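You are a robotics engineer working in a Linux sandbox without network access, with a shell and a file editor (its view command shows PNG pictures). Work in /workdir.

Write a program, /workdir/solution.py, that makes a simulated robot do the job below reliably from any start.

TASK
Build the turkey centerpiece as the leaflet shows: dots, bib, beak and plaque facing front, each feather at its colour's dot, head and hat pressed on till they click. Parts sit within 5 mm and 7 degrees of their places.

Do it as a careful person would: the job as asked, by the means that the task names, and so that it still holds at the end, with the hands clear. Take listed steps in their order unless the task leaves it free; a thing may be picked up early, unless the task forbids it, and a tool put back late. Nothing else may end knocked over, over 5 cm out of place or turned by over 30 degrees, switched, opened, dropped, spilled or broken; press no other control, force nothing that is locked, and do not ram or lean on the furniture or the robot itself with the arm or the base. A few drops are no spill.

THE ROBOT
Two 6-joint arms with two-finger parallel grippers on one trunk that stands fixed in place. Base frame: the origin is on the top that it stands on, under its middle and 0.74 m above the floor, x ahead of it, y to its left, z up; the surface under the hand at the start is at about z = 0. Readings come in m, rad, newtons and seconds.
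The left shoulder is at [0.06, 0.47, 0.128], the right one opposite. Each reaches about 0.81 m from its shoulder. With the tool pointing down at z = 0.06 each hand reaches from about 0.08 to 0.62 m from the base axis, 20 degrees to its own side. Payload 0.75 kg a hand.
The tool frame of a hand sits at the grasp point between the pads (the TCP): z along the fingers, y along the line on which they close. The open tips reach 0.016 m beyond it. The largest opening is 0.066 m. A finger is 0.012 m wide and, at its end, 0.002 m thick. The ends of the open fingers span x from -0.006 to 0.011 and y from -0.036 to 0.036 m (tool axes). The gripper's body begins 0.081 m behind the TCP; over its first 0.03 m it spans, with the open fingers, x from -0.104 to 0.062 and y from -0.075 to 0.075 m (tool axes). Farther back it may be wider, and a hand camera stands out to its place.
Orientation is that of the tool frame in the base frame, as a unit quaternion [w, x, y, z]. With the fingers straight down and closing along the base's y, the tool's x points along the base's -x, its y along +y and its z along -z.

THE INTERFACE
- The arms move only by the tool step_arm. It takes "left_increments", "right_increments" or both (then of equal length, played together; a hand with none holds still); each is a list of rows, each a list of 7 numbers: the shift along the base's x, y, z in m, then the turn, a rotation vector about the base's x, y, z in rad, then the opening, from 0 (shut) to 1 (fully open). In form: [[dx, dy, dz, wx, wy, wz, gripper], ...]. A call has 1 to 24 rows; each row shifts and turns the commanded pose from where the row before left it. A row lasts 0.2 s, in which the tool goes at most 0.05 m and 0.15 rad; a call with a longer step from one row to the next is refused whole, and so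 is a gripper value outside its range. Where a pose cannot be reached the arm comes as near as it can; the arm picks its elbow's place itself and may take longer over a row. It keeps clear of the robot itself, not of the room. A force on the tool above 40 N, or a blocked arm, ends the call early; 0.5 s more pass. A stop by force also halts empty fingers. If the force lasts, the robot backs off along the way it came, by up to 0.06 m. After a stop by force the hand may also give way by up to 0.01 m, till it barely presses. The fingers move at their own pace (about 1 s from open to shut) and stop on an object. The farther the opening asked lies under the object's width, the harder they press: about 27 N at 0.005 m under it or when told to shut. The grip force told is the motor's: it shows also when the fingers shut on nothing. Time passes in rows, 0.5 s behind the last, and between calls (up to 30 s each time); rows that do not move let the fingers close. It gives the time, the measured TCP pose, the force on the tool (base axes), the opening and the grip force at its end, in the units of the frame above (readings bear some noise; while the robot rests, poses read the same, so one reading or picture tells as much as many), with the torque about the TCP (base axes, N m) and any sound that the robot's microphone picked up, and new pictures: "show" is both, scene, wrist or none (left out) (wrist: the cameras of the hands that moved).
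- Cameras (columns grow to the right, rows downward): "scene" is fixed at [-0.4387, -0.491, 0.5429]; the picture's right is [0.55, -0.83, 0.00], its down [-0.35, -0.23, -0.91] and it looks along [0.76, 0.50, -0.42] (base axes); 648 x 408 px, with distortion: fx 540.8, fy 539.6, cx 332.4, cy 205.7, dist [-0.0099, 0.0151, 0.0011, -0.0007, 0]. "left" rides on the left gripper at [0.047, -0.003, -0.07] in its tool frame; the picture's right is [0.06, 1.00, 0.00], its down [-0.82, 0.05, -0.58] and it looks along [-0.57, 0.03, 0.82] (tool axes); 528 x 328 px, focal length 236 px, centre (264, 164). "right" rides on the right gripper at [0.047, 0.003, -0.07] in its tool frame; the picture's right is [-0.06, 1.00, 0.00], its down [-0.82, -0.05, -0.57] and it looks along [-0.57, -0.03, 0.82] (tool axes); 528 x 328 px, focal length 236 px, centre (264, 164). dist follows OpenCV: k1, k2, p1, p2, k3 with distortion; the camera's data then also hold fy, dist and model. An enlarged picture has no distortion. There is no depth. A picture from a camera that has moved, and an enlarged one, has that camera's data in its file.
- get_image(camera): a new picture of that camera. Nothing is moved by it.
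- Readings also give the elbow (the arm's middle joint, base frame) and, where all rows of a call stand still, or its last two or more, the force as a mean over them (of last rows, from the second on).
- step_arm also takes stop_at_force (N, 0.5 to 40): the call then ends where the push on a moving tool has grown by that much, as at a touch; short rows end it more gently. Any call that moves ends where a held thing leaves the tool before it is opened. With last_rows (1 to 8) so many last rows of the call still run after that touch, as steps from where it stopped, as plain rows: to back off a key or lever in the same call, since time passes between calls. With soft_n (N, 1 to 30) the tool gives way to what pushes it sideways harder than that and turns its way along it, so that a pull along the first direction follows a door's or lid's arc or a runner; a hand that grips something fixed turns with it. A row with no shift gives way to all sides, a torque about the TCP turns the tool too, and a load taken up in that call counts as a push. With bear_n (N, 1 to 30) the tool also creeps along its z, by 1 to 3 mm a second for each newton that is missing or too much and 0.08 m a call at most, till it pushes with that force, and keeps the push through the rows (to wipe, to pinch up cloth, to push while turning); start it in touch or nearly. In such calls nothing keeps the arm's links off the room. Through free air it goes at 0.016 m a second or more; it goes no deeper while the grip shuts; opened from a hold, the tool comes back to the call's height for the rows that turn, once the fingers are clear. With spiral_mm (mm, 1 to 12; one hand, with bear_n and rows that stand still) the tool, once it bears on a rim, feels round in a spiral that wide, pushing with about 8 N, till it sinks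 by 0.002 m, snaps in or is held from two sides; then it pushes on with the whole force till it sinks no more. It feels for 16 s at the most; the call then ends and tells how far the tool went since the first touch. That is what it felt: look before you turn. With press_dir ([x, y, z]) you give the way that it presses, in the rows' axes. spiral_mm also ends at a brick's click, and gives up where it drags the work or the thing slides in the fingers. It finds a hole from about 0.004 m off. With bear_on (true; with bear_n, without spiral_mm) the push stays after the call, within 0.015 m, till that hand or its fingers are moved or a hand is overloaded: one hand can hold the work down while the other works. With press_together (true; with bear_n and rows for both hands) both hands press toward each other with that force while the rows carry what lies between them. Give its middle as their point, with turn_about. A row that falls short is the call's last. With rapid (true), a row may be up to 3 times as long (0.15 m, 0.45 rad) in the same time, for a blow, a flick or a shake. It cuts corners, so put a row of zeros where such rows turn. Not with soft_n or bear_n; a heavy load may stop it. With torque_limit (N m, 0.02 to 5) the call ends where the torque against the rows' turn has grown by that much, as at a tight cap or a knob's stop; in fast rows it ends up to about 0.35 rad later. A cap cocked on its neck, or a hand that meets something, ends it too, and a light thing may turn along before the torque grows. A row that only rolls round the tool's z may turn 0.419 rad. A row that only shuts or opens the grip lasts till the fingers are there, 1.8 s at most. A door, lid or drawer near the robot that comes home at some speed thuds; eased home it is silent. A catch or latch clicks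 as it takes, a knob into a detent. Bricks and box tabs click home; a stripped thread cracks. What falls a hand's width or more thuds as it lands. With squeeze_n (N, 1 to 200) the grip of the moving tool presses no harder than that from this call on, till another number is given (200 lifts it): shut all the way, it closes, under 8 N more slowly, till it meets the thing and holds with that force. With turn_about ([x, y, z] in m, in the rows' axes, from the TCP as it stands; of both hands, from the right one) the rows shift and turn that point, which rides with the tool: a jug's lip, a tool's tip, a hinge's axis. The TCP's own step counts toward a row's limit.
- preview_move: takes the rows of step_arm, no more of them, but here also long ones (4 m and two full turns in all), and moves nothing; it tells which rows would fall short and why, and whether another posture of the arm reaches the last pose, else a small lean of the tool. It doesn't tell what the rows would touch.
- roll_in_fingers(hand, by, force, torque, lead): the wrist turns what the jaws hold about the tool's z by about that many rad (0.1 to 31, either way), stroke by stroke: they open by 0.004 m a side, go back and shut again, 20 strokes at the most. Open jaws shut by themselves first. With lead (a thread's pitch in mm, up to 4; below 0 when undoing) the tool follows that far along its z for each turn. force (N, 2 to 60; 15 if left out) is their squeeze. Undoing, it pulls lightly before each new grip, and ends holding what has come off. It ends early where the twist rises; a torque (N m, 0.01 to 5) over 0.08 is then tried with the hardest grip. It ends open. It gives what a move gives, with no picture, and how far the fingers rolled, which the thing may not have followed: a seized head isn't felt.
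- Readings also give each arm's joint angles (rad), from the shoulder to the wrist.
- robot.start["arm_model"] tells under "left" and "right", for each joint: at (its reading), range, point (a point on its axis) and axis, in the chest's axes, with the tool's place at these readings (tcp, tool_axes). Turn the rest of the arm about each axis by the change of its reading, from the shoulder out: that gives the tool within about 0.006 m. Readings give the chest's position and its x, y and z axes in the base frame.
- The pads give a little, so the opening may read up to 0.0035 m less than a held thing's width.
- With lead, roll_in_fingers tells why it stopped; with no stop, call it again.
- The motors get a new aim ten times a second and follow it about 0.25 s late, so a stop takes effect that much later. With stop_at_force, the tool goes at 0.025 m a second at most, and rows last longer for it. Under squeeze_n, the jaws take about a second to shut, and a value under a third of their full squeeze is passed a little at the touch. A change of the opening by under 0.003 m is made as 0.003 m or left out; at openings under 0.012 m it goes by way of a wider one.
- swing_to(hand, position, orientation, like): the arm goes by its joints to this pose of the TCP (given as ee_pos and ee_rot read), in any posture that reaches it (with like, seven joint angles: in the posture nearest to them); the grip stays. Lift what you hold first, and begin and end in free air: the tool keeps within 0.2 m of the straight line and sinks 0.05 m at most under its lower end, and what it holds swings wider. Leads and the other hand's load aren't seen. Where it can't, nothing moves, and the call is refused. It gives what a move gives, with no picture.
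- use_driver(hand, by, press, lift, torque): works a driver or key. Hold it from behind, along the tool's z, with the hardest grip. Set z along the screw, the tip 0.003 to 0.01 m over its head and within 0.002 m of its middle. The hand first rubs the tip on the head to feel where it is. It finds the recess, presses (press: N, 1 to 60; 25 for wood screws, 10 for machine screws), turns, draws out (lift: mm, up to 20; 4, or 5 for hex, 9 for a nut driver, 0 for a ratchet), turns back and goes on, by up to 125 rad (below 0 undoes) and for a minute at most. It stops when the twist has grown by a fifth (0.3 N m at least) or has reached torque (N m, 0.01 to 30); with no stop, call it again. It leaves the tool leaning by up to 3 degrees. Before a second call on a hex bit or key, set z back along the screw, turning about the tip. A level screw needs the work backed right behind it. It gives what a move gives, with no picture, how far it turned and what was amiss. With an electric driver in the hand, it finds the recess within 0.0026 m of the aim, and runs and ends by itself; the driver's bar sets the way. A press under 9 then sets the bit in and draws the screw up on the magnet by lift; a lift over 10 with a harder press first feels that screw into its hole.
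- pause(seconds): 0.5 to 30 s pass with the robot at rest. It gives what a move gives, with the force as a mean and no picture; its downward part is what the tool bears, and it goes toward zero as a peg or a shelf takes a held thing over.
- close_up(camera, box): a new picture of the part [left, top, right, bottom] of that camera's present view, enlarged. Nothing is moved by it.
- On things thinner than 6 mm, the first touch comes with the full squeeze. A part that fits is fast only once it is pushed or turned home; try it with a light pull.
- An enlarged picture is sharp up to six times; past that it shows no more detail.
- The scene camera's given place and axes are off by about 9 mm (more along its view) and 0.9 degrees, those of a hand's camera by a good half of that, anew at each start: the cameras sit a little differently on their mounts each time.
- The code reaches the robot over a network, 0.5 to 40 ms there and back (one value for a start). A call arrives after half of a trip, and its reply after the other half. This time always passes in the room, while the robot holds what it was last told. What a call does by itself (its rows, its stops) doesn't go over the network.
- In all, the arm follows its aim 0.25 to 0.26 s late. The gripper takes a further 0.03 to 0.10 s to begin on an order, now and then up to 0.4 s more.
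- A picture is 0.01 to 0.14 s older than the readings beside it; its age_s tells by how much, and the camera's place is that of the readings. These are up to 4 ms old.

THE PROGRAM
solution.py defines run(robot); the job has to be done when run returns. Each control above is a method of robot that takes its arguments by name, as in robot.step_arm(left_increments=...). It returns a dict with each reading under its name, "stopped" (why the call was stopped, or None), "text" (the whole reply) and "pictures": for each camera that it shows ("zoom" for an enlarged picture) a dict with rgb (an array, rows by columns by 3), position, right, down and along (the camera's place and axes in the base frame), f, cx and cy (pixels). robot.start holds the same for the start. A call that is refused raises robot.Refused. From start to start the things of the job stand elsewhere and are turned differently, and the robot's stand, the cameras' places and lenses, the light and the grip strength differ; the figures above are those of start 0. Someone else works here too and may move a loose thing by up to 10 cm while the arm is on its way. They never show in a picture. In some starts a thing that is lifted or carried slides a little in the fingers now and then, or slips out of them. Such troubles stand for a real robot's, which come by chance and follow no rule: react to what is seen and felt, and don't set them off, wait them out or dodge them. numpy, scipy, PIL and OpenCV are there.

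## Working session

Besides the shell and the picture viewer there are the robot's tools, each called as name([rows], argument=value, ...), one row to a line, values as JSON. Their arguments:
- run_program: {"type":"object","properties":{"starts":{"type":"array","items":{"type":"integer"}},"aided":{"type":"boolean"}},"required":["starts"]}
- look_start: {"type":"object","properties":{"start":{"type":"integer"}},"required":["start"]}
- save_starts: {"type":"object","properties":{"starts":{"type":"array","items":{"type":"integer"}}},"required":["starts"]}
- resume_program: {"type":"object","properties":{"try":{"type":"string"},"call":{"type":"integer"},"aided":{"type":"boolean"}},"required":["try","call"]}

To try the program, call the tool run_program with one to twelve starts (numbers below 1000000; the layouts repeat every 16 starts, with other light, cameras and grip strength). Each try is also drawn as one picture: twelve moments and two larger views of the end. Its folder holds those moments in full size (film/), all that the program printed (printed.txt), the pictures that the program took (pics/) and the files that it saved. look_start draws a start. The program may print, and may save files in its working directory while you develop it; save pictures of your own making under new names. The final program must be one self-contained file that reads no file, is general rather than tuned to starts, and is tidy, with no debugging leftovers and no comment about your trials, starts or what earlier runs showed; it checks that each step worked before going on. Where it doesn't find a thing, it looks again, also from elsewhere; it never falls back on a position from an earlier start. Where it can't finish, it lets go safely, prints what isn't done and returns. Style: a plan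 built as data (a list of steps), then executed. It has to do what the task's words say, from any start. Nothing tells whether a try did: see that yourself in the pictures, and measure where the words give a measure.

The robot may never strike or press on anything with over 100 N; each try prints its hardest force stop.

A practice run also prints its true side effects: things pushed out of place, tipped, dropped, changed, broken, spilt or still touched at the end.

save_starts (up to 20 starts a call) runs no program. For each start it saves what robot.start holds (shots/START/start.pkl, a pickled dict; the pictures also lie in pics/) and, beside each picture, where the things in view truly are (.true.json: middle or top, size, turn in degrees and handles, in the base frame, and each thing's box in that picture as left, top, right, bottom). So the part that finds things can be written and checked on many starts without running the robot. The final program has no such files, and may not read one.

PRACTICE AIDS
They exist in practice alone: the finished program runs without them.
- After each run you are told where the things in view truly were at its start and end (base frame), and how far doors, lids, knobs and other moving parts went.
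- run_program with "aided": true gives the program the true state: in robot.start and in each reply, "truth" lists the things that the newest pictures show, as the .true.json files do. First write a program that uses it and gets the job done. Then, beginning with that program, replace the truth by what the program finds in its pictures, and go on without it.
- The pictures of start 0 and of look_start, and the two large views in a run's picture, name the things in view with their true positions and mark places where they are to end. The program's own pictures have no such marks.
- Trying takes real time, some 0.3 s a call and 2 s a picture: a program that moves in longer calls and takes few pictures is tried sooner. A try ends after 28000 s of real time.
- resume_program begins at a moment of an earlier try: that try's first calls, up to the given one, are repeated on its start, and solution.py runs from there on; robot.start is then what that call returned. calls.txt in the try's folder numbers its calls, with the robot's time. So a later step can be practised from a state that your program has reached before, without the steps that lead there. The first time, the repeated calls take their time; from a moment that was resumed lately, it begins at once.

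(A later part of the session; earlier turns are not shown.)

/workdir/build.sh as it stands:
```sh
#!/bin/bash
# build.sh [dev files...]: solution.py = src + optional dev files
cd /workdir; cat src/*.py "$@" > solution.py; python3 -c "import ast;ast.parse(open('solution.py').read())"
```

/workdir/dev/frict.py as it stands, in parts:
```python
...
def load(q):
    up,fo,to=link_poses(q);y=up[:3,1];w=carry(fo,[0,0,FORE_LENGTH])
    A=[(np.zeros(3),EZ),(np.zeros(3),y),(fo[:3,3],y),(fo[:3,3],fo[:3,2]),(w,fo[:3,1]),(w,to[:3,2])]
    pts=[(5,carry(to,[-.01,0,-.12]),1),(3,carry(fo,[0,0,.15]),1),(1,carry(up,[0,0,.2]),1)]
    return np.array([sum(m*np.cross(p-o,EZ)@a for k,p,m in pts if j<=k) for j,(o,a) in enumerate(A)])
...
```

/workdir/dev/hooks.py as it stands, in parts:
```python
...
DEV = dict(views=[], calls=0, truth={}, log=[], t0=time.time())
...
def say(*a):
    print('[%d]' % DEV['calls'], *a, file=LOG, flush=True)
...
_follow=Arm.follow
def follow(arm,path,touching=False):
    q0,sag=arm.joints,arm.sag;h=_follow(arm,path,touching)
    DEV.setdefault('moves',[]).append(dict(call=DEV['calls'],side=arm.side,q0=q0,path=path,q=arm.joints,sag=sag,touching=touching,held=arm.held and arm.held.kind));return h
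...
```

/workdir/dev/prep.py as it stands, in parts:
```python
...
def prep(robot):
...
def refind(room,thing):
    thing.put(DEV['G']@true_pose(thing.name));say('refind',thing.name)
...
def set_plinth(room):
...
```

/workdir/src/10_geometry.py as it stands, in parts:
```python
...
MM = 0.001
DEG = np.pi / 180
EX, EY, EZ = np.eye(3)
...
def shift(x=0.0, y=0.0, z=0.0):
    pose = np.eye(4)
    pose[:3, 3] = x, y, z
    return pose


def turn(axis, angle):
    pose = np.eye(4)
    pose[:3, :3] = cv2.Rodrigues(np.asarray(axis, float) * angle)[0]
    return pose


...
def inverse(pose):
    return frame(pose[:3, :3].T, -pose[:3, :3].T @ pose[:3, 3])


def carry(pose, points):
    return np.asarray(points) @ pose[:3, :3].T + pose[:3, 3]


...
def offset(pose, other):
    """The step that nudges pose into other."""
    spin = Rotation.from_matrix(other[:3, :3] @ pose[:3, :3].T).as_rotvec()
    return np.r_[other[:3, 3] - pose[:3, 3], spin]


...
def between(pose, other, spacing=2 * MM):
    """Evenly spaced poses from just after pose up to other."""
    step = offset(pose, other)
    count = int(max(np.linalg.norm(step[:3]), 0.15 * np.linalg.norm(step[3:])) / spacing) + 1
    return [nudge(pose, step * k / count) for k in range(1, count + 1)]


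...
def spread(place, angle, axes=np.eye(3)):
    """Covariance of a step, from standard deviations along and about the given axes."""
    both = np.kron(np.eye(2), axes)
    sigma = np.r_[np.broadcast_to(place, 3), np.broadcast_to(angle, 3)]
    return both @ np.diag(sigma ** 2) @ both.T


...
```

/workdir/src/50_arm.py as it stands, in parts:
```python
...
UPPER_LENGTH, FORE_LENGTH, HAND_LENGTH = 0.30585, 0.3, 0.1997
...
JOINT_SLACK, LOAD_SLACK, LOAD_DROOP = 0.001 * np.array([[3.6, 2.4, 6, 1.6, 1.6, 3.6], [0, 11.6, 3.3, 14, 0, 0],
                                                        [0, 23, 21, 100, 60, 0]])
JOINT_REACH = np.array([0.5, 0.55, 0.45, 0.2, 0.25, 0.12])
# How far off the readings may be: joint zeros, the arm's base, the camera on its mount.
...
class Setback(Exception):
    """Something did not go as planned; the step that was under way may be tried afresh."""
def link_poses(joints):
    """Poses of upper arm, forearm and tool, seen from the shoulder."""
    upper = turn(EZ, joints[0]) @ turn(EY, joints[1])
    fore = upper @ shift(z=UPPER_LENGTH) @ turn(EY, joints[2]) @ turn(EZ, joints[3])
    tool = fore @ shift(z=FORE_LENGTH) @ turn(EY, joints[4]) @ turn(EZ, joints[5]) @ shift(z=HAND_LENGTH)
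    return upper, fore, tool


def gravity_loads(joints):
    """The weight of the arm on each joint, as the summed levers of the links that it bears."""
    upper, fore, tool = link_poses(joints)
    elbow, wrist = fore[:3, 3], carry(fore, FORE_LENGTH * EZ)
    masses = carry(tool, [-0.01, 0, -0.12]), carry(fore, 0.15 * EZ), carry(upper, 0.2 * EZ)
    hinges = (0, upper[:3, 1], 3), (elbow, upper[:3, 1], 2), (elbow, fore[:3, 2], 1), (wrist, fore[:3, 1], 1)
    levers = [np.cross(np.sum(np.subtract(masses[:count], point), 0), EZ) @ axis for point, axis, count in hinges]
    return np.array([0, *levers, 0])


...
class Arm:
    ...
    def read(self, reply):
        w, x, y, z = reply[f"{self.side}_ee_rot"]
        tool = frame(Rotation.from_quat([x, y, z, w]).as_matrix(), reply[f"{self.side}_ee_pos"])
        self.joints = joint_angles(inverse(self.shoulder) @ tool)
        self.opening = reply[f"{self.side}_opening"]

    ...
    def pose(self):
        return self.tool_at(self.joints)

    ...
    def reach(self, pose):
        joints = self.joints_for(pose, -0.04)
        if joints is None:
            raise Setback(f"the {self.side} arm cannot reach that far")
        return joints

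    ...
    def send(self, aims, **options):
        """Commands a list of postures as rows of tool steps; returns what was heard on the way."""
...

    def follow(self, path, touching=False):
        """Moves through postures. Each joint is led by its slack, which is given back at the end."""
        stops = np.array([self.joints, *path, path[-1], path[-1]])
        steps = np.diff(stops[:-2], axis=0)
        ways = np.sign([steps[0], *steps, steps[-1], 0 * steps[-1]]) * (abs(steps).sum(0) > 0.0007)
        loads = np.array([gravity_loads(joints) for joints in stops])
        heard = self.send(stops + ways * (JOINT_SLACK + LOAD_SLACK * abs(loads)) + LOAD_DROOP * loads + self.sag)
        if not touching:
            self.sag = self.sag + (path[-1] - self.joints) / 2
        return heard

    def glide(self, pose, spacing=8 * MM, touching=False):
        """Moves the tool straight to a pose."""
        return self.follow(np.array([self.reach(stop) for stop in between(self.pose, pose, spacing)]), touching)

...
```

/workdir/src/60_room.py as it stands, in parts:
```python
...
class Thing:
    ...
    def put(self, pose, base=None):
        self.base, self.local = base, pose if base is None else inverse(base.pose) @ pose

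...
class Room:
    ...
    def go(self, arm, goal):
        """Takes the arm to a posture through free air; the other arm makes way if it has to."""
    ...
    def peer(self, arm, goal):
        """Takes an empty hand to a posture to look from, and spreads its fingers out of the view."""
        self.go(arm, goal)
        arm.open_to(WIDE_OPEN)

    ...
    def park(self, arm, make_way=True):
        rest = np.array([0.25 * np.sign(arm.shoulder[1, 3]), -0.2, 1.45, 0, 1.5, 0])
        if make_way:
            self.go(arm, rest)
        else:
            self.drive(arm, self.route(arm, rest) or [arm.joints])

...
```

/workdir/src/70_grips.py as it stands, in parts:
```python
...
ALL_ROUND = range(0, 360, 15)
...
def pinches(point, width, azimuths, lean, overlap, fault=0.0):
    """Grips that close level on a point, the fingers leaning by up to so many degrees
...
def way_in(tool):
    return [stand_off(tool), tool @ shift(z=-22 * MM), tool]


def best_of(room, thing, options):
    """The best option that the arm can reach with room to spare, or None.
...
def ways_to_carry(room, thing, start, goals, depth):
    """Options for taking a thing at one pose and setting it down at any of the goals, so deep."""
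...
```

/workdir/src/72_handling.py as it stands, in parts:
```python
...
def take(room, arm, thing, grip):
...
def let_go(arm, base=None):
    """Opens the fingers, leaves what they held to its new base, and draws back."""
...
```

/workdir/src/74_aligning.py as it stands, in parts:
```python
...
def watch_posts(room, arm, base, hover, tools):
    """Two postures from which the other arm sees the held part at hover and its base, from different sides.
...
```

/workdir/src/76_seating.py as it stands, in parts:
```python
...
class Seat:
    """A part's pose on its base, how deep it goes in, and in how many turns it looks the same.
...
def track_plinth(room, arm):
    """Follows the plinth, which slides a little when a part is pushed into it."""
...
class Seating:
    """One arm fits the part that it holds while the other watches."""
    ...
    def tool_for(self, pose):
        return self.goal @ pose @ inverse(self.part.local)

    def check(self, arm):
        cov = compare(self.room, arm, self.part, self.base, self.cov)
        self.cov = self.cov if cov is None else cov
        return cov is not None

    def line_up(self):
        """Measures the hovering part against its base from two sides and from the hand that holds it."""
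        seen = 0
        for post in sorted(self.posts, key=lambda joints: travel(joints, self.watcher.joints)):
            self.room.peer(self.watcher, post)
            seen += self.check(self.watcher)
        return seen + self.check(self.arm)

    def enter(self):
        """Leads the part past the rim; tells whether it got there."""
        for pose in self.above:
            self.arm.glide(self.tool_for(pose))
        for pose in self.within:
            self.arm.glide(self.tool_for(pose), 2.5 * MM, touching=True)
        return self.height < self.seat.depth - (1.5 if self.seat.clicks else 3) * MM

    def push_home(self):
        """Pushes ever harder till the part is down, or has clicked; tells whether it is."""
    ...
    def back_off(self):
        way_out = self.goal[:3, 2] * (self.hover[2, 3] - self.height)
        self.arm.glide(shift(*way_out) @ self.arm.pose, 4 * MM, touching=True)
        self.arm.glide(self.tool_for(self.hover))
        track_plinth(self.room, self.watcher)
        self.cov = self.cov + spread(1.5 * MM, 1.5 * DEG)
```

```bash
cd /workdir; for s in 5 0 14; do echo START $s; sed -n '/== head/,/== plaque/p' runs/018_start$s/dev.txt | grep -v "cmp" | cut -c1-175 | head -42; done
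```

```text
START 5
[182] == head right lean 20
[205]     glide z 15.2 miss [-0.5  1.5  0.2] [-0.1 -0.1 -0.1] F [5. 3. 1.] op 36.6 
[206]     glide z 9.0 miss [ 0.4  0.6 -2. ] [ 0.  -0.  -0.2] F [11.  4.  1.] op 36.6 
[207]     glide z 4.9 miss [0.7 0.8 4.9] [ 0.4 -0.3  0. ] F [-1.  0.  1.] op 36.6 
[208]       seen [ 0.3  1.1  4.9 -0.4  0.1 -0. ] head c [0.315, 0.046, 0.13] yaw 37.0 tilt 1 z [0.108, 0.152] 0 tilt 0 z [0.021, 0.112]
[209]     glide z 4.2 miss [-0.1  0.3 10.2] [ 0.6 -0.5  0.3] F [-11.  -4.  -1.] op 36.6 
[210]       seen [ 0.3  1.   4.4 -0.4  0.9  0.4] head c [0.315, 0.046, 0.13] yaw 37.0 tilt 2 z [0.107, 0.152] 0 tilt 0 z [0.021, 0.112]
[211]     glide z 4.3 miss [ 2.6  1.7 14.3] [ 1.  -1.2  0.1] F [2. 0. 8.] op 36.6 
[212]       seen [ 0.6  1.6  3.7 -1.1  1.7  0.1] head c [0.316, 0.049, 0.13] yaw 36.0 tilt 5 z [0.106, 0.154] 0 tilt 1 z [0.021, 0.113]
[213]     glide z 4.9 miss [ 4.6  1.9 18.9] [ 1.2 -1.8  0.2] F [ 4.  1. 10.] op 36.6 
[214]       seen [ 3.2  2.2  3.  -1.9  2.2  0.1] head c [0.318, 0.053, 0.131] yaw 36.0 tilt 7 z [0.106, 0.156] .0 tilt 5 z [0.02, 0.116]
[215]     glide z 4.2 miss [ 4.2  4.2 22.2] [ 1.6 -2.1  0.3] F [-9. -4.  6.] op 36.6 
[216]       seen [ 8.9  5.5  1.5  1.7 -2.   0.2] head c [0.319, 0.06, 0.131] yaw 36.0 tilt 17 z [0.102, 0.16] 0 tilt 7 z [0.019, 0.118]
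[217]     glide z 4.2 miss [ 1.3  5.6 26.2] [ 1.7 -1.9  0.5] F [-3. -2. 15.] op 36.6 
[218]       seen [ 9.1 11.7  4.1  1.7 -2.2  0.4] head c [0.317, 0.066, 0.131] yaw 35.0 tilt 21 z [0.1, 0.162] .0 tilt 9 z [0.019, 0.12]
[219]     glide z -4.9 miss [ 4.   0.8 21.1] [ 1.4 -2.   0.6] F [-5. -2.  8.] op 33.3 ['heard: snap']
[220]       seen [17.3 13.2 -3.2  1.8 -2.1  0.6] head c [0.321, 0.065, 0.13] yaw 37.0 tilt 15 z [0.102, 0.158] .0 tilt 9 z [0.019, 0.12]
[221]     glide z -7.2 miss [ 3.   2.3 22.8] [ 1.5 -1.9  0.6] F [ 3. -0. 14.] op 32.6 
[222]       seen [18.8 19.4 -8.7  1.6 -2.8  0.6] head c [0.322, 0.067, 0.13] yaw 38.0 tilt 16 z [0.102, 0.158] .0 tilt 9 z [0.019, 0.12]
[223]     glide z -10.0 miss [ 3.5  2.1 24. ] [ 1.5 -2.2  0.6] F [-9. -3.  9.] op 31.8 
[224]       seen [ 21.2  19.  -11.    1.4  -1.8   0.7] head c [0.324, 0.07, 0.13] yaw 40.0 tilt 17 z [0.102, 0.158] 0 tilt 9 z [0.019, 0.121]
[225]     glide z -12.5 miss [ 2.1  2.8 25.5] [ 1.5 -1.9  0.7] F [-1. -1. 14.] op 31.1 
[226]       seen [ 24.6  21.3 -10.8   1.8  -2.    0.8] head c [0.325, 0.073, 0.13] yaw 41.0 tilt 20 z [0.101, 0.16]  tilt 10 z [0.019, 0.121]
[226]   PUSH False
[226]   TRIAL head IN [ 25.9  22.5 -12.5   1.5  -1.9   0.7]
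[231]   END [-0.  0.  0. -0. -0. -0.] head c [0.324, 0.072, 0.131] yaw 40.0 tilt 19 z [0.101, 0.16]
[231] == hat right lean 20
[255]     glide z 15.7 miss [-1.   0.6  0.7] [-0.1  0.2  0. ] F [ 2.  5. -4.] op 23.7 
[256]     glide z 10.4 miss [-1.4  0.  -0.6] [0.  0.3 0.1] F [-0. -1.  1.] op 23.7 
[257]     glide z 9.7 miss [-0.9 -0.6  9.7] [-1.1  0.5 -0.1] F [-3. -5.  6.] op 23.7 
[258]       seen [ 1.1 -3.3  7.4 -1.4  1.7 -0.1] hat c [0.314, 0.063, 0.158] yaw -175.0 tilt 17 z [0.137, 0.18] .0 tilt 22 z [0.1, 0.161]
[258]   TRIAL hat OUT [-0.9 -0.6  9.7 -1.1  0.5 -0.1]
[259]     glide z 19.4 miss [0.3 0.7 0.4] [ 0.  -0.1 -0.1] F [-0. -1. -1.] op 23.7 
[260]     glide z 19.3 miss [-0.1  0.9  0.3] [-0.1 -0.1 -0.1] F [-2. -3.  1.] op 23.7 
[268] SETBACK the right arm cannot reach that far
[268] cpu 21 s, wall 435 s
START 0
[159] == head right lean 20
[181]     glide z 19.2 miss [ 1.9 -2.6  4.2] [-0.1 -0.1 -0.1] F [-12.  -7.  -3.] op 35.7 
[182]     glide z 10.5 miss [ 0.4 -1.5 -0.5] [-0.   0.1 -0.2] F [-5. -4. -3.] op 35.7 
[183]     glide z 5.8 miss [0.3 2.7 5.8] [ 0.8 -0.5 -0.5] F [8. 4. 7.] op 36.0 
[184]       seen [-0.2  1.9  6.3  1.6 -1.1 -0.6] head c [0.304, 0.049, 0.131] yaw 18.0 tilt 2 z [0.109, 0.153] 0 tilt 1 z [0.021, 0.113]
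[184]   TRIAL head OUT [ 0.3  2.7  5.8  0.8 -0.5 -0.5]
[185]     glide z 22.3 miss [2.6 0.4 3.3] [ 0.1 -0.7 -0.2] F [4. 3. 2.] op 35.7 
[186]     glide z 17.0 miss [ 0.6  0.4 -2. ] [-0.2  0.  -0.2] F [9. 4. 1.] op 35.7 
[194]     glide z 16.3 miss [-0.4  1.7  1.3] [ 0.3 -0.1 -0. ] F [9. 5. 3.] op 35.7 
[195]     glide z 15.1 miss [-1.3  5.6  4.1] [ 0.9 -0.4  0.3] F [12.  7.  6.] op 35.7 
[196]     glide z 12.9 miss [-1.6  8.9 12.9] [ 1.1 -1.   0.6] F [-2.  1.  5.] op 35.7 
[197]       seen [ 2.6 11.1  9.3  1.8  0.3  0.7] head c [0.3, 0.054, 0.138] yaw 19.0 tilt 3 z [0.115, 0.161] 0 tilt 8 z [0.027, 0.124]
[197]   TRIAL head OUT [-1.6  8.9 12.9  1.1 -1.   0.6]
[198]     glide z 22.8 miss [ 1.8 -1.1  3.8] [-0.5 -0.4 -0.1] F [3. 2. 1.] op 35.7 
[199]     glide z 15.0 miss [-0.6 -0.4 -4. ] [-0.7  0.4  0.4] F [ 4.  3. -1.] op 35.7 
[206]     glide z 14.6 miss [ 0.5 -0.9 -0.4] [-0.1 -0.   0.1] F [9. 4. 1.] op 35.7 
[207]     glide z 14.4 miss [1.5 0.1 3.4] [ 0.3 -0.4 -0.2] F [11.  6.  4.] op 35.7 
[208]     glide z 12.1 miss [-0.1  8.  12.1] [ 1.6 -1.5 -0.2] F [8. 6. 8.] op 35.7 
[209]       seen [-2.1  6.3 12.   2.5 -2.2 -0.3] head c [0.3, 0.052, 0.138] yaw 18.0 tilt 4 z [0.115, 0.161]  tilt 12 z [0.026, 0.125]
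[209]   TRIAL head OUT [-0.1  8.  12.1  1.6 -1.5 -0.2]
[210]     glide z 13.1 miss [-1.3 -2.4 -5.9] [-0.7  0.5 -0.3] F [-5. -3. -4.] op 35.7 
[211]       seen [-2.2  5.1 13.   2.1 -2.  -0.5] head c [0.3, 0.05, 0.139] yaw 18.0 tilt 3 z [0.116, 0.162]  tilt 10 z [0.027, 0.126]
[212]     glide z 15.2 miss [-0.6 -1.5 -3.8] [-0.4  0.3 -0.3] F [-2. -0. -1.] op 35.7 
[213] SETBACK would not go in
[213] cpu 17 s, wall 314 s
START 14
[168] == head right lean 10
[194]     glide z 15.9 miss [-0.1  0.1  0.9] [ 0.2 -0.3  0.1] F [4. 3. 1.] op 36.6 
[195]     glide z 12.1 miss [-1.1 -1.3  1.1] [-0.1  0.2 -0.1] F [-7. -5. -3.] op 36.6 
[196]     glide z 8.8 miss [2.5 4.  8.8] [ 0.7 -1.1 -0. ] F [7. 4. 7.] op 36.6 
[197]       seen [ 1.1  4.6  8.7  0.2 -1.2  0. ] head c [0.309, 0.032, 0.134] yaw 30.0 tilt 5 z [0.11, 0.158] .0 tilt 4 z [0.02, 0.116]
[197]   TRIAL head OUT [ 2.5  4.   8.8  0.7 -1.1 -0. ]
[198]     glide z 19.5 miss [1.  0.9 0.5] [ 0.1 -0.2 -0. ] F [ 0. -1. -0.] op 36.6 
[199]     glide z 17.0 miss [-0.1  2.  -2. ] [-0.1 -0.   0. ] F [8. 5. 1.] op 36.6 
[208]     glide z 15.6 miss [0.7 1.  0.6] [ 0.1 -0.5  0.1] F [9. 6. 2.] op 36.6 
[209]     glide z 10.0 miss [-0.2  0.3 -1. ] [ 0.   0.1 -0. ] F [2. 2. 0.] op 36.6 
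[210]     glide z 8.6 miss [2.6 1.7 8.6] [ 0.6 -0.8 -0.1] F [4. 3. 6.] op 36.6 
[211]       seen [ 1.8  0.7 10.1  0.9 -0.7 -0.1] head c [0.31, 0.028, 0.133] yaw 29.0 tilt 6 z [0.109, 0.157] .0 tilt 2 z [0.02, 0.114]
[211]   TRIAL head OUT [ 2.6  1.7  8.6  0.6 -0.8 -0.1]
[212]     glide z 21.3 miss [0.9 0.2 2.3] [ 0.2 -0.4  0.2] F [4. 4. 2.] op 36.6 
[213]     glide z 18.6 miss [ 0.2 -1.1 -0.4] [-0.2  0.2 -0.1] F [ 4.  2. -1.] op 36.4 
[222]     glide z 15.1 miss [ 0.2 -1.9  0.1] [-0.1 -0.1 -0.2] F [-5. -3. -3.] op 36.4 
[223]     glide z 11.4 miss [ 0.3 -0.8  0.4] [-0.2  0.3 -0.1] F [-5. -3. -3.] op 36.4 
[224]     glide z 7.2 miss [1.9 1.7 7.2] [ 0.9 -0.8 -0.1] F [4. 4. 4.] op 36.4 
[225]       seen [ 1.4  2.6  7.8  0.5 -1.5 -0.1] head c [0.311, 0.029, 0.133] yaw 30.0 tilt 5 z [0.109, 0.157] 0 tilt 1 z [0.021, 0.113]
[225]   TRIAL head OUT [ 1.9  1.7  7.2  0.9 -0.8 -0.1]
[226]     glide z 18.6 miss [-0.3  1.2 -0.4] [ 0.  -0.1  0. ] F [-1. -0. -1.] op 36.4 
[227]     glide z 18.2 miss [ 0.4  0.7 -0.8] [0.1 0.  0.1] F [-0.  0. -1.] op 36.4 
[228] SETBACK would not go in
[228] cpu 17 s, wall 357 s
```

```bash
cd /workdir; cat dev/core.py | head -40; cat dev/stiff2.py; cat > dev/stiff3.py <<'E'
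import sys,pickle,glob
exec(open('dev/core.py').read())
def jac(q):
    T=link_poses(q)[2];return np.array([offset(T,link_poses(q+1e-6*e)[2])/1e-6 for e in np.eye(6)]).T
R=[]
for d in sorted(glob.glob('runs/018_*')):
    log=pickle.load(open(d+'/log.pkl','rb'))[0]
    for m in pickle.load(open(d+'/moves.pkl','rb')):
        r=log[m['call']-1][2];s=m['side']
        if s+'_ft_force' not in r: continue
        L=gravity_loads(m['path'][-1]);aim=m['path'][-1]+LOAD_DROOP*L+m['sag']
        w=np.r_[r[s+'_ft_force'],r[s+'_torque']]
        R.append(np.r_[aim-m['q'],jac(m['q']).T@w,L,m['touching'],m['path'][-1]-m['q'],w,m['call']])
R=np.array(R);np.set_printoptions(precision=2,suppress=True,linewidth=200)
for j in range(6):
    X=np.c_[R[:,j],R[:,12+j]];c=np.linalg.lstsq(X,R[:,6+j],rcond=None)[0];print(j,c,'res',(R[:,6+j]-X@c).std().round(3),'of',R[:,6+j].std().round(3))
big=R[(R[:,18]>0)&(abs(R[:,20])>.012)]
for r in big[:40]: print(int(r[-1]),(r[19:25]*1e3).round(0),r[6:12],r[25:28])
E
python3 dev/stiff3.py
```

```text
# dev: loads the sources and offers drawing + data helpers
import sys,glob,pickle,json,os,time
for f in sorted(glob.glob('/workdir/src/*.py')): exec(compile(open(f).read(),f,'exec'))
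from PIL import Image
np.set_printoptions(precision=2,suppress=True,linewidth=200)
NAMES = {'turkey plinth':'plinth','tail fan':'fan','turkey body':'body','turkey head':'head','pilgrim hat':'hat','thanks plaque':'plaque','feather holder':'holder','turkey leaflet':'leaflet'}
def draw(view,things,others=(),im=None,col=(0,255,0),scale=1):
    if im is None: im=cv2.resize(np.clip(view.rgb*255,0,255).astype(np.uint8),None,fx=scale,fy=scale,interpolation=cv2.INTER_CUBIC)
    for i,(s,p) in enumerate(things):
        e=visible_edges(view,s,p,[t for j,t in enumerate(things) if j!=i]+list(others),250)
        if e is not None:
            for u in (e.pixels+.5)*scale-.5: cv2.circle(im,tuple(int(x) for x in np.round(u*16)),10,col,-1,cv2.LINE_AA,4)
    return im
def plain(view): return np.clip(view.rgb*255,0,255).astype(np.uint8)
def sheet(ims,out,cols=3,scale=.8,rot=True,labels=None):
    h=max(i.shape[0] for i in ims);w=max(i.shape[1] for i in ims);rows=(len(ims)+cols-1)//cols;M=np.zeros((h*rows,w*cols,3),np.uint8)
    for k,i in enumerate(ims):
        i=np.ascontiguousarray(i[::-1,::-1] if rot else i)
        if labels is not None: cv2.putText(i,str(labels[k]),(4,20),0,.7,(255,255,0),2)
        M[k//cols*h:k//cols*h+i.shape[0],k%cols*w:k%cols*w+i.shape[1]]=i
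    Image.fromarray(M).resize((int(M.shape[1]*scale),int(M.shape[0]*scale)),Image.LANCZOS).save(out)
def load_views(run):
    recs=pickle.load(open(run+'/views.pkl','rb'))
    files=[f for f in sorted(glob.glob(run+'/pics/*.png'),key=lambda f:int(os.path.basename(f).split('_')[0])) if not os.path.basename(f).startswith('000_') and 'scene' not in f]
    assert len(files)>=len(recs),(len(files),len(recs))
    out=[]
    for r,f in zip(recs,files):
        v=View(dict(rgb=np.array(Image.open(f).convert('RGB')),f=r['f'],cx=r['cx'],cy=r['cy']),r['camera'],r['gains']);v.rec=r;v.file=f;out.append(v)
    return out
def arm_parts(r):
    return [p for o,P in r['arms'] for p in zip((hand_shape(round(o,4)),FOREARM,UPPER_ARM),P)]+[(POLE,np.eye(4)),(ARM_BASE,shift(.06,.47)),(ARM_BASE,shift(.06,-.47))]
def all_shapes():
    return {"plinth": plinth_shape(), "holder": holder_shape(), "leaflet": leaflet_shape(),"fan": fan_shape(), "plaque": plaque_shape(), "body": body_shape(), "head": head_shape(),"hat": hat_shape(), **{f"{c} feather": feather_shape(c) for c in COLOURS}}
exec(open('dev/stiff.py').read().split("if __name__")[0])
for run in sys.argv[1:]:
    L,_=pickle.load(open(f'runs/{run}/log.pkl','rb'))
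    for side in('left','right'):
        D=series(run,side);F=np.array([L[d[0]-1][2][side+'_ft_force'] for d in D]);Y=np.ravel(F)
        for mode in('full','pos','pos3'):
            X=[]
            for d in D:
                J=jac(d[1]);M={'full':lambda:np.linalg.pinv(J.T)[:3],'pos':lambda:np.linalg.pinv(J[:3].T),'pos3':lambda:np.c_[np.linalg.pinv(J[:3,:3].T),np.zeros((3,3))]}[mode]()
                X.append(np.c_[M*d[2],M*d[4],M])
            X=np.vstack(X);c=np.linalg.solve(X.T@X+np.eye(18)*1e-6,X.T@Y);print(run,side,mode,'K',c[:6].round(),'g',c[6:12].round(1),'res',(Y-X@c).reshape(-1,3).std(0),'of',F.std(0))
0 [-10.05   0.  ] res 0.415 of 0.417
1 [-92.33   1.98] res 1.319 of 1.525
2 [-35.48   0.68] res 1.501 of 1.562
3 [-11.15   0.66] res 0.183 of 0.19
4 [-21.42   3.86] res 0.907 of 0.92
5 [-2.76  0.  ] res 0.058 of 0.061
208 [ -8.  22.  -6. -12.  22.  -5.] [-0.25 -4.72 -4.82  0.81 -2.49  0.11] [4.3 9.  8. ]
107 [ 4. 13.  3. -8. -1. 10.] [-0.28 -2.13 -1.7  -0.02 -0.26 -0.02] [ 0.1 -1.5  4.6]
108 [ 3. 17.  6. -4. -1.  4.] [-0.29 -2.5  -1.05 -0.1   0.23 -0.05] [-1.8  1.7  5. ]
126 [ 2. 12.  6. -3. -7.  5.] [-0.3  -0.56  1.42 -0.05  1.15 -0.03] [-4.   5.5  1.2]
127 [ 2. 19.  4. -3.  1.  4.] [ 0.47 -1.54  0.91  0.22  1.16  0.04] [-2.8  6.9  3.2]
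145 [-1. 13. 12.  2. -7. -5.] [-0.47 -3.01 -0.94 -0.11  0.24  0.01] [-3.1  3.5  5.9]
163 [ 1. 17.  8. -1. -1.  2.] [ 0.58 -3.42 -0.42  0.11  0.51 -0.02] [-2.8  7.2  6.8]
137 [ -1.  19.   3.   0. -10.  10.] [ 0.13 -2.99 -0.54 -0.14  1.08 -0.16] [-2.6  4.3  6.5]
157 [ -2.  16.   9.   4. -15.   7.] [ 0.96 -5.74 -3.48 -0.03  0.43 -0.02] [ 2.4  0.2 13. ]
176 [ 0. 13.  3. -1. -8.  7.] [-0.02 -3.28 -2.17 -0.45  0.07 -0.18] [ 0.5 -1.4  7.4]
177 [ 0. 20.  1. -0. -7.  7.] [ 0.17 -3.96 -1.47 -0.2   0.96 -0.21] [-1.6  2.8  8.9]
209 [ 2. 14.  7. -7. -9.  6.] [ 0.66  0.14  2.53 -0.04  2.12 -0.05] [-6.1 -9.9 -0.7]
211 [ 2. 16. 13. -9. -3.  4.] [-0.38 -4.59 -3.39  0.3  -0.89 -0.04] [1.7 1.8 8.1]
213 [ 3. 19. 22. -8. -5.  7.] [-0.46 -5.39 -4.1   0.49 -1.09 -0.02] [2.5 2.9 9.7]
215 [  0.  24.  21. -13.  -2.   8.] [ 0.22 -3.77 -0.42  0.22  1.22 -0.01] [-4.7 -8.5  5.9]
217 [ -2.  32.  20. -16. -11.   6.] [-0.04 -8.37 -4.46  0.79 -0.1   0.15] [-1.4 -2.7 14.6]
219 [  6.  27.  13. -13.  -2.  18.] [ 0.54 -4.7  -1.92  0.41  0.34 -0.09] [-3.  -4.2  7.6]
221 [  3.  28.  16. -14.  -8.  14.] [-0.59 -8.33 -5.51  0.62 -1.16 -0.08] [ 2.1  1.6 14.2]
223 [  4.  33.  10. -14.  -0.  17.] [ 0.98 -5.44 -1.63  0.45  0.96 -0.1 ] [-5.3 -7.2  8.8]
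225 [  2.  33.  16. -16. -11.  15.] [-0.04 -8.41 -4.77  0.73 -0.43 -0.01] [-0.3 -1.1 14.3]
257 [ 2. 15.  2. -2.  4.  0.] [-0.09 -3.13 -3.05 -0.04 -1.38  0.02] [2.5 4.9 5.9]
170 [ 0. 13. -3. -0.  7. -2.] [-0.2  -1.49 -1.95 -0.14 -0.89 -0.04] [2.4 4.2 2.8]
203 [-1. 13. 11.  1. -5. -5.] [-0.57 -1.68 -0.39 -0.06  0.44  0.06] [-0.4 -3.   3.1]
205 [-0. 19. 10. -5.  2.  5.] [ 0.16 -3.12  0.06  0.26  1.38  0.07] [-4.3 -8.3  5.3]
207 [ 1. 20. 19. -8.  4.  7.] [-0.04 -5.8  -4.96  0.32 -1.74  0.02] [ 2.8  5.7 10.2]
209 [-3. 28. 13. -9.  2.  5.] [ 0.62 -7.37 -5.38  0.7  -1.4   0.  ] [ 0.9  4.1 12.9]
211 [ 2. 30. 18. -7. -5.  3.] [-0.67 -8.11 -5.24  0.32 -1.02  0.07] [ 1.6  0.7 14. ]
213 [ 1. 35. 20. -5. -7.  2.] [ 0.03 -8.4  -4.39  0.51 -0.21  0.07] [-1.7 -3.5 14.1]
215 [  2.  39.  24.  -7. -11.   4.] [ 0.1  -7.05 -1.5   0.35  1.77  0.08] [ -6.4 -13.   11.5]
266 [-1. 14. -2.  9.  6. -3.] [-0.07 -2.12 -1.18 -0.33 -0.11  0.05] [-0.2 -0.7  3.4]
```

```bash
cd /workdir; cat dev/frict2.py
```

```text
exec(open('dev/stiff.py').read().split("if __name__")[0])
SL=np.array([3.5,7,8,2.5,2.5,3])*.001
def data(run,side):
    out=[]
    for m in pickle.load(open(f'runs/{run}/moves.pkl','rb')):
        if m['side']!=side or m['touching'] or m['call']<7: continue
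        P=np.r_[[m['q0']],m['path']];s=np.sign(P[-1]-P[-2]);mv=(m['q']-P[max(-5,-len(P))])*s
        Ji=np.linalg.inv(jac(m['q']));cov=Ji@spread(.5*MM,.003)@Ji.T+np.diag((.0015+(mv<.006)*.05)**2)
        out.append((load(m['q']),s,m['sag']+P[-1]+SL*s-m['q'],np.linalg.cholesky(np.linalg.inv(cov)).T,m['held'],m['q'],(mv[:3]>.006).all()))
    return out
def solve(D):
    A=[];B=[]
    for t,s,y,W,h,q,ok in D:
        X=np.c_[np.diag(t),np.diag(s),np.diag(s*abs(t)),np.diag(t*(h=='fan'))];A.append(W@X);B.append(W@y)
    A=np.vstack(A);B=np.concatenate(B);R=np.diag(1/np.r_[[.1]*6,[.01]*6,[.03]*6,[.02]*6]**2);c=np.linalg.solve(A.T@A+R,A.T@B)
    E=np.array([jac(d[5])[:3]@np.linalg.solve(d[3],r) for d,r in zip(D,(B-A@c).reshape(-1,6)) if d[6]])
    return c.reshape(4,6)*1000,(B-A@c).std(),E.std(0)/MM
ALL=[]
for run in sys.argv[1:]:
    for side in('left','right'):
        D=data(run,side);ALL+=D;c,r,E=solve(D);print(run,side,len(D),'g',c[0,1:5].round(),'a',c[1].round(1),'b',c[2,1:5].round(),'fan',c[3,1:5].round(),'%.2f'%r,E)
print(*solve(ALL))
```

```bash
cd /workdir; cat > dev/frict3.py <<'E'
import sys,pickle,glob
exec(open('dev/core.py').read())
M=pickle.load(open(sys.argv[1]+'/moves.pkl','rb'))
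a,b=int(sys.argv[3]),int(sys.argv[4])
for m in M:
    if m['side']!=sys.argv[2] or not a<=m['call']<=b: continue
    p=m['path'];st=np.vstack([m['q0'],p]);w=np.sign(st[-1]-st[-2]);L=gravity_loads(p[-1])
    lead=w*(JOINT_SLACK+LOAD_SLACK*abs(L))+LOAD_DROOP*L+m['sag']
    r=p[-1]+lead-m['q']
    print(m['call'],'T' if m['touching'] else ' ',' | '.join('%6.1f %6.1f %5.1f'%((p[-1]-m['q0'])[j]*1e3,r[j]*1e3,(m['q']-p[-1])[j]*1e3) for j in range(5)))
E
python3 dev/frict3.py runs/018_start14 right 100 228
```

```text
112     -7.7   -9.0   3.9 |    1.1   -5.3   0.6 |    9.3   -4.6   2.0 |    2.4   -2.3  -3.9 |   -9.6   -3.9  -0.1
118   -1147.2    2.7  -2.5 |    0.0   -6.7   2.3 |  112.5   -1.5  -1.2 | 3134.3    4.0   2.7 |  443.3    2.3  -5.1
136   1145.5  -10.4   4.7 |    0.8   -3.7  -2.4 | -117.5   -4.6   1.6 | -3132.4   -3.3  -6.9 | -435.3   -1.3   3.1
154   -1146.8   -1.3  -6.8 |    3.0    2.7  -7.1 |  113.3  -15.2  12.3 | 3137.1    5.1  -1.1 |  439.5    4.8  -3.4
173    420.3    3.1  -0.6 | -181.9    3.8  -3.7 |  -92.7  -26.5   1.7 | -1882.9    0.4  -3.5 |  -99.8    3.2  -3.4
175    -11.1  -10.8   6.4 |   79.0    0.3   1.4 |   79.2  -10.4   0.1 |  -16.0    5.6  -6.8 | -148.6   -0.9  -0.7
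177    -14.3   -9.4   1.8 |   41.9   -1.3   2.1 |   16.6   -4.9  -5.2 |   -4.8   -2.3   4.6 |  -56.9   -3.0   1.7
178     -1.8   -7.3  -1.2 |   -2.1  -25.7   2.5 |    5.2   -1.5  -6.0 |   -4.6   -3.4   3.5 |   -1.7   -0.5  -1.6
179      1.2    0.7  -1.4 |   -2.5  -23.8  -0.6 |    6.0   -7.0   2.5 |   -3.5   -3.1   1.4 |    1.6    6.8  -4.9
181      0.6    1.3  -1.3 |  -53.3  -19.8  -3.7 |  -35.2  -24.5   3.8 |   13.4   -0.6   1.9 |   86.6    1.8   2.5
183    199.2    4.3  -3.6 |  343.1   -3.1   0.6 | -921.4  -31.2   6.7 |  361.3   -0.8   4.5 |  432.4    4.9  -6.2
184      5.7    4.1  -1.6 |    0.8   -0.7  -2.2 |   40.7  -14.2   1.5 |   -3.5   -1.4  -0.7 |  -42.4    1.2   0.6
194     16.4    3.4  -0.1 |   27.6    4.9  -6.8 |  -29.4  -38.1   9.5 |  -26.2   -2.5   0.6 |   15.1   13.4  -8.6
195      0.6    4.8  -1.5 |    7.8    5.3  -3.8 |    2.1  -21.1   2.9 |   -0.4   -3.3   1.1 |   -3.9    0.9   5.0
196 T    3.0    1.6   2.5 |    7.4   10.4  -7.1 |   27.2   -4.6 -15.1 |   -0.4   -3.1   0.3 |  -38.7    4.7  -1.3
198 T   -1.4   -4.0   0.9 |   -2.4  -28.9   2.6 |  -29.6  -28.6  -6.3 |   -0.7   -1.5  -1.3 |   31.9    6.7  -0.2
199     -4.5   -7.6   4.4 |    1.6   -2.7   6.1 |   -2.9  -29.9  -4.9 |    0.5    3.4  -2.6 |   28.6    7.3  -0.8
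208     -9.7   -7.6   2.3 |  -29.9  -26.1  -2.8 |   66.4  -20.6   3.4 |   15.7    5.7  -3.5 |  -56.2   12.3  -8.7
209     -1.8   -6.8   0.3 |    4.1    0.7   1.2 |    7.7  -20.0   1.0 |    3.8    2.5   1.4 |   -3.6    9.2  -1.2
210 T    1.2    2.1  -1.5 |    3.4    8.7  -7.5 |   27.6   -6.2 -13.3 |   -0.4   -2.0   1.8 |  -31.9    5.9   2.6
212 T   -1.4   -5.7  -1.0 |   -3.5  -23.1  -5.0 |  -28.7  -36.9   2.2 |   -0.9   -0.9   0.6 |   32.0   17.0  -5.3
213      1.3    1.9  -1.3 |    9.0   -1.3   2.6 |  -11.3  -30.9  -3.7 |   -3.0    1.4  -1.7 |   28.4    6.5   5.3
222      8.0    3.5  -2.2 |   22.6    5.3  -5.5 |  -32.7  -42.4   9.6 |  -20.6    2.3  -1.9 |   20.6   14.6  -5.5
223      2.8    4.2  -1.8 |    6.4   -2.8   5.4 |    2.1  -11.1 -11.3 |    2.1    4.4   0.4 |   -7.1   -3.5  12.2
224 T    3.3    5.9  -2.6 |   -1.9  -18.9 -11.0 |   41.6  -14.4  -2.4 |    0.2   -2.1   6.7 |  -46.0    8.6  -6.0
226 T   -1.6   -6.5   2.5 |   -3.0  -30.2   0.5 |  -33.9  -32.3   0.4 |   -0.7    2.1  -0.9 |   36.7    8.4  -2.7
227     -0.9   -3.7  -0.2 |    8.4   -2.7   2.6 |  -18.4  -30.2  -1.7 |   -6.1   -1.4   2.5 |   31.1    7.4  -1.6
```

```bash
cd /workdir; python3 - <<'E'
import re
p='src/50_arm.py';s=open(p).read()
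s=s.replace('''JOINT_REACH = ''','''JOINT_GIVE = 1 / np.array([100, 230, 230, 50, 90, 10])
JOINT_REACH = ''',1)
s=s.replace('''def gravity_loads(joints):
    """The weight of the arm on each joint, as the summed levers of the links that it bears."""
    upper, fore, tool = link_poses(joints)
    elbow, wrist = fore[:3, 3], carry(fore, FORE_LENGTH * EZ)
    masses = carry(tool, [-0.01, 0, -0.12]), carry(fore, 0.15 * EZ), carry(upper, 0.2 * EZ)
    hinges = (0, upper[:3, 1], 3), (elbow, upper[:3, 1], 2), (elbow, fore[:3, 2], 1), (wrist, fore[:3, 1], 1)
    levers = [np.cross(np.sum(np.subtract(masses[:count], point), 0), EZ) @ axis for point, axis, count in hinges]
    return np.array([0, *levers, 0])
''','''def vertical_levers(joints):
    """Each joint's levers for upright forces: at the fingertips, and summed over the links that it bears."""
    upper, fore, tool = link_poses(joints)
    hinges = np.array([0 * EZ] * 2 + [fore[:3, 3]] * 2 + [carry(fore, FORE_LENGTH * EZ)] * 2)
    axes = np.array([EZ, upper[:3, 1], upper[:3, 1], fore[:3, 2], fore[:3, 1], tool[:3, 2]])
    places = carry(tool, [3 * MM, 0, 12 * MM]), carry(tool, [-0.01, 0, -0.12]), carry(fore, 0.15 * EZ), carry(upper, 0.2 * EZ)
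    tip, hand, forearm, upper_arm = ((np.cross(place - hinges, EZ) * axes).sum(1) for place in places)
    return tip, hand + forearm * [0, 1, 1, 0, 0, 0] + upper_arm * [0, 1, 0, 0, 0, 0]
''')
s=s.replace('''    def follow(self, path, touching=False):
        """Moves through postures. Each joint is led by its slack, which is given back at the end."""''','''    def follow(self, path, touching=False, push=0.0):
        """Moves through postures, ready to press straight down with push newtons on what it meets.
        Each joint is led by its slack, which is given back at the end."""''')
s=s.replace('''        loads = np.array([gravity_loads(joints) for joints in stops])
        heard = self.send(stops + ways * (JOINT_SLACK + LOAD_SLACK * abs(loads)) + LOAD_DROOP * loads + self.sag)
''','''        tips, loads = np.swapaxes([vertical_levers(joints) for joints in stops], 0, 1)
        lead = ways * (JOINT_SLACK + LOAD_SLACK * abs(loads)) + LOAD_DROOP * loads - JOINT_GIVE * tips * push
        heard = self.send(stops + lead + self.sag)
''')
s=s.replace('''    def glide(self, pose, spacing=8 * MM, touching=False):
        """Moves the tool straight to a pose."""
        return self.follow(np.array([self.reach(stop) for stop in between(self.pose, pose, spacing)]), touching)''','''    def glide(self, pose, spacing=8 * MM, **options):
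        """Moves the tool straight to a pose."""
        return self.follow(np.array([self.reach(stop) for stop in between(self.pose, pose, spacing)]), **options)''')
open(p,'w').write(s)
p='dev/hooks.py';s=open(p).read()
s=s.replace("def follow(arm,path,touching=False):","def follow(arm,path,touching=False,push=0.):").replace("h=_follow(arm,path,touching)","h=_follow(arm,path,touching,push)")
open(p,'w').write(s)
E
cat > dev/e11.py <<'E'
SEATS=[Seat('body','plinth',shift(0,-2*MM,21*MM),11*MM,1,(20,14)),Seat('head','body',shift(z=84*MM),7*MM,1,(),True),Seat('hat','head',shift(z=35.7*MM),7*MM,24,(),True)]
PRESS={'head':pinches((0,0,39),5,ALL_ROUND,10,2.3),'hat':pinches((0,0,6),27,ALL_ROUND,10,2.5)}
def err(s):
    e=offset(s.goal,s.part.pose);R=s.goal[:3,:3];return np.r_[e[:3]@R/MM,e[3:]@R/DEG].round(1)
def t2(n):
    t=DEV['truth'][n];return '%s %s t%s'%(n,[round(1000*x) for x in t['centre']],t['tilt'])
def note(s,arm,tag,h=''):
    L=DEV['last'];F=np.array(L[arm.side+'_ft_force']);e=err(s)
    keep=s.cov,s.part.local;s.cov=spread(1.5*MM,2*DEG);ok=s.check(arm.partner);v=err(s);s.cov,s.part.local=keep
    say('   ',tag,'read',e[:5],'seen',v[:5] if ok else None,'Fz %.0f op %.1f'%(F[2],arm.opening/MM),t2(s.part.name),t2(s.base.name),*[l for l in h.split('\n') if 'heard' in l])
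    return v
def job(room,seat):
    T=room.things;thing,base=T[seat.part],T[seat.base]
    for k in range(3):
        o=best_of(room,thing,ways_to_carry(room,thing,thing.pose,[base.pose@seat.pose@turn(EZ,k*2*np.pi/seat.turns) for k in range(seat.turns)],seat.depth))
        if o is None: raise Setback('no carry')
        arm,grip,tools,goal=o;w=arm.partner;say('==',seat.part,arm.side,'lean %.0f'%np.degrees(np.arccos(-grip.pose[2,2])))
        room.park(w)
        try: take(room,arm,thing,grip);break
        except Setback as e:
            say(e)
            if arm.held: raise
            refind(room,thing)
    arm.glide(thing.pose@shift(z=30*MM)@grip.pose)
    s=Seating(room,arm,seat,inverse(base.pose)@goal)
    room.go(arm,arm.reach(s.tool_for(s.hover@shift(z=15*MM))));arm.glide(s.tool_for(s.hover))
    for k in range(5):
        s.line_up()
        if not seat.clicks:
            if s.enter(): s.push_home();break
        else:
            arm.glide(s.tool_for(shift(z=13*MM)));arm.glide(s.tool_for(shift(z=9.5*MM)))
            for j in range(6):
                e=err(s)
                if np.hypot(*e[:2])<.9 and 7.5<e[2]<11: break
                arm.glide(s.tool_for(shift(z=9.5*MM)))
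            note(s,arm,'near%d'%j)
            for F in (1,3,6):
                h=arm.glide(s.tool_for(shift(z=4*MM)),2.5*MM,touching=True,push=F);v=note(s,arm,'F%d'%F,h)
                if v[2]>6.5 and F>1 or 'click' in h: break
            if v[2]<6.2: arm.follow([arm.joints],touching=True);break
        s.back_off()
    else: raise Setback('would not go in')
    let_go(arm,base);thing.put(s.goal@shift(z=v[2]*MM if seat.clicks else 0),base);track_plinth(room,w);s.cov=spread(1*MM,2*DEG);s.check(w);say('  FREE',err(s),t2(seat.part),t2(seat.base))
    if not seat.clicks: thing.put(s.goal,base);return
    thing.put(s.goal@shift(z=s.height),base)
    o=best_of(room,thing,[(a,dataclasses.replace(g,fault=g.fault*30),way_in(thing.pose@g.pose)) for a in room.arms for g in PRESS[thing.kind]])
    arm,grip,tools=o;say('  press',arm.side,'lean %.0f'%np.degrees(np.arccos(-grip.pose[2,2])));w=arm.partner
    room.park(w);take(room,arm,thing,grip)
    posts=watch_posts(room,arm,base,thing.pose,tools);room.peer(w,posts[-1]);s.cov=spread(2*MM,1*DEG);s.check(w);note(s,arm,'held')
    tool=shift(z=-s.height)@arm.pose
    for F in range(4,36,4):
        h=arm.follow([arm.reach(tool)],touching=True,push=F);v=note(s,arm,'F%d'%F,h)
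        if 'click' in h or np.hypot(*v[:2])>7: break
    arm.follow([arm.joints],touching=True);let_go(arm,base);thing.put(s.goal,base);track_plinth(room,w);s.cov=spread(1.5*MM,2*DEG);s.check(w);say('  END',err(s),t2(seat.part),t2(seat.base));thing.put(s.goal,base)
import dataclasses
def run2(robot):
    room=prep(robot);DEV['quiet']=1;set_plinth(room)
    for seat in SEATS: job(room,seat)
E
./build.sh dev/hooks.py dev/prep.py dev/e11.py; cat dev/fake.py; python3 dev/fake.py 0 2>&1 | tail -5; tail -20 /tmp/fake/dev.txt | cut -c1-200
```

```text
# kinematic stand-in for the robot: catches crashes before a real try
import pickle,sys,os,json,glob,numpy as np
sys.path.insert(0,'/workdir/dev');import kin0
class Fake:
    class Refused(Exception): pass
    def __init__(s,n):
        s.start=pickle.load(open(f'/workdir/shots/{n}/start.pkl','rb'));s.state=dict(s.start);s.g={}
        s.start['truth']=[t for f in glob.glob(f'/workdir/shots/{n}/pics/*.true.json') for t in json.load(open(f))['things']]
    def step_arm(s,**a):
        s.state["t"]=0
        for h in('left','right'):
            rows=a.get(h+'_increments')
            if rows is None: continue
            assert 0<len(rows)<=24
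            R=kin0.qR(s.state[h+'_ee_rot']);p=np.array(s.state[h+'_ee_pos'])
            for r in rows:
                assert np.linalg.norm(r[:3])<=.05 and np.linalg.norm(r[3:6])<=.15 and 0<=r[6]<=1
                p=p+r[:3];R=kin0.Rv(r[3:6])@R
            s.state[h+'_ee_rot']=kin0.Rq(R);s.state[h+'_ee_pos']=list(p);s.state[h+'_opening']=.066*rows[-1][6] or max(0,s.state[h+'_opening']-.017) if rows[-1][6] or s.g.get(h) else s.state[h+'_opening'];s.g[h]=rows[-1][6]
        return dict(s.state)
    def swing_to(s,hand,position,orientation): return dict(s.state)
    def get_image(s,camera): return dict(pictures=s.start['pictures'])
    def close_up(s,camera,box):
        assert 0<=box[0]<box[2]<=528 and 0<=box[1]<box[3]<=328,box
        return dict(pictures=dict(zoom=s.start['pictures'][camera]))
if __name__=='__main__':
    os.makedirs('/tmp/fake',exist_ok=True);os.chdir('/tmp/fake');G={}
    exec(compile(open('/workdir/solution.py').read(),'solution.py','exec'),G)
    def fit(view,shape,pose,cov,others=(),rounds=4): return G['Fit'](pose,cov*.01,1.,100)
    G['fit']=fit;G['Room'].white_balance=lambda s,v:np.ones(3)
    G['run'](Fake(int(sys.argv[1])))
                                                                                                                 ~~~~^^^^^^^^^^^^^^
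  File "solution.py", line 1466, in note
    L=DEV['last'];F=np.array(L[arm.side+'_ft_force']);e=err(s)
                             ~^^^^^^^^^^^^^^^^^^^^^^
KeyError: 'left_ft_force'
[69] rms [0. 0. 0. 0. 0. 0.]
[69] plinth to go [104. -23.] -4.237280465761086
[69] path 16
[85] plinth c [0.206, 0.073, 0.016] yaw 35.0 tilt 0 z [0.0, 0.032]
[85] plinth to go [-0.39  0.54] 0.00678280861260768
[85] == body right lean 30
[118]   FREE [ 0. -0. -0.  0.  0.  0.] body [488, -25, 45] t0 plinth [206, 73, 16] t0
[118] == head right lean 20
[141]     near0 read [ 0.1  0.1 10.   0.  -0.1] seen [ 0.1  0.1 10.   0.  -0.1] Fz 1 op 37.0 head [321, -241, 21] t0 body [488, -25, 45] t0
[143]     F1 read [-0.4 -0.4  2.2 -0.1  0.2] seen [-0.4 -0.4  2.2 -0.1  0.2] Fz 1 op 37.0 head [321, -241, 21] t0 body [488, -25, 45] t0
[145]     F3 read [-1.3 -1.2 -2.  -0.5  0.6] seen [-1.3 -1.2 -2.  -0.5  0.6] Fz 1 op 37.0 head [321, -241, 21] t0 body [488, -25, 45] t0
[147]     F6 read [-2.7 -2.5 -8.1 -1.   1.3] seen [-2.7 -2.5 -8.1 -1.   1.3] Fz 1 op 37.0 head [321, -241, 21] t0 body [488, -25, 45] t0
[153]   FREE [-0.  -0.  -8.1  0.   0.   0. ] head [321, -241, 21] t0 body [488, -25, 45] t0
[153]   press left lean 0
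[168] cpu 7 s, wall 6 s
```

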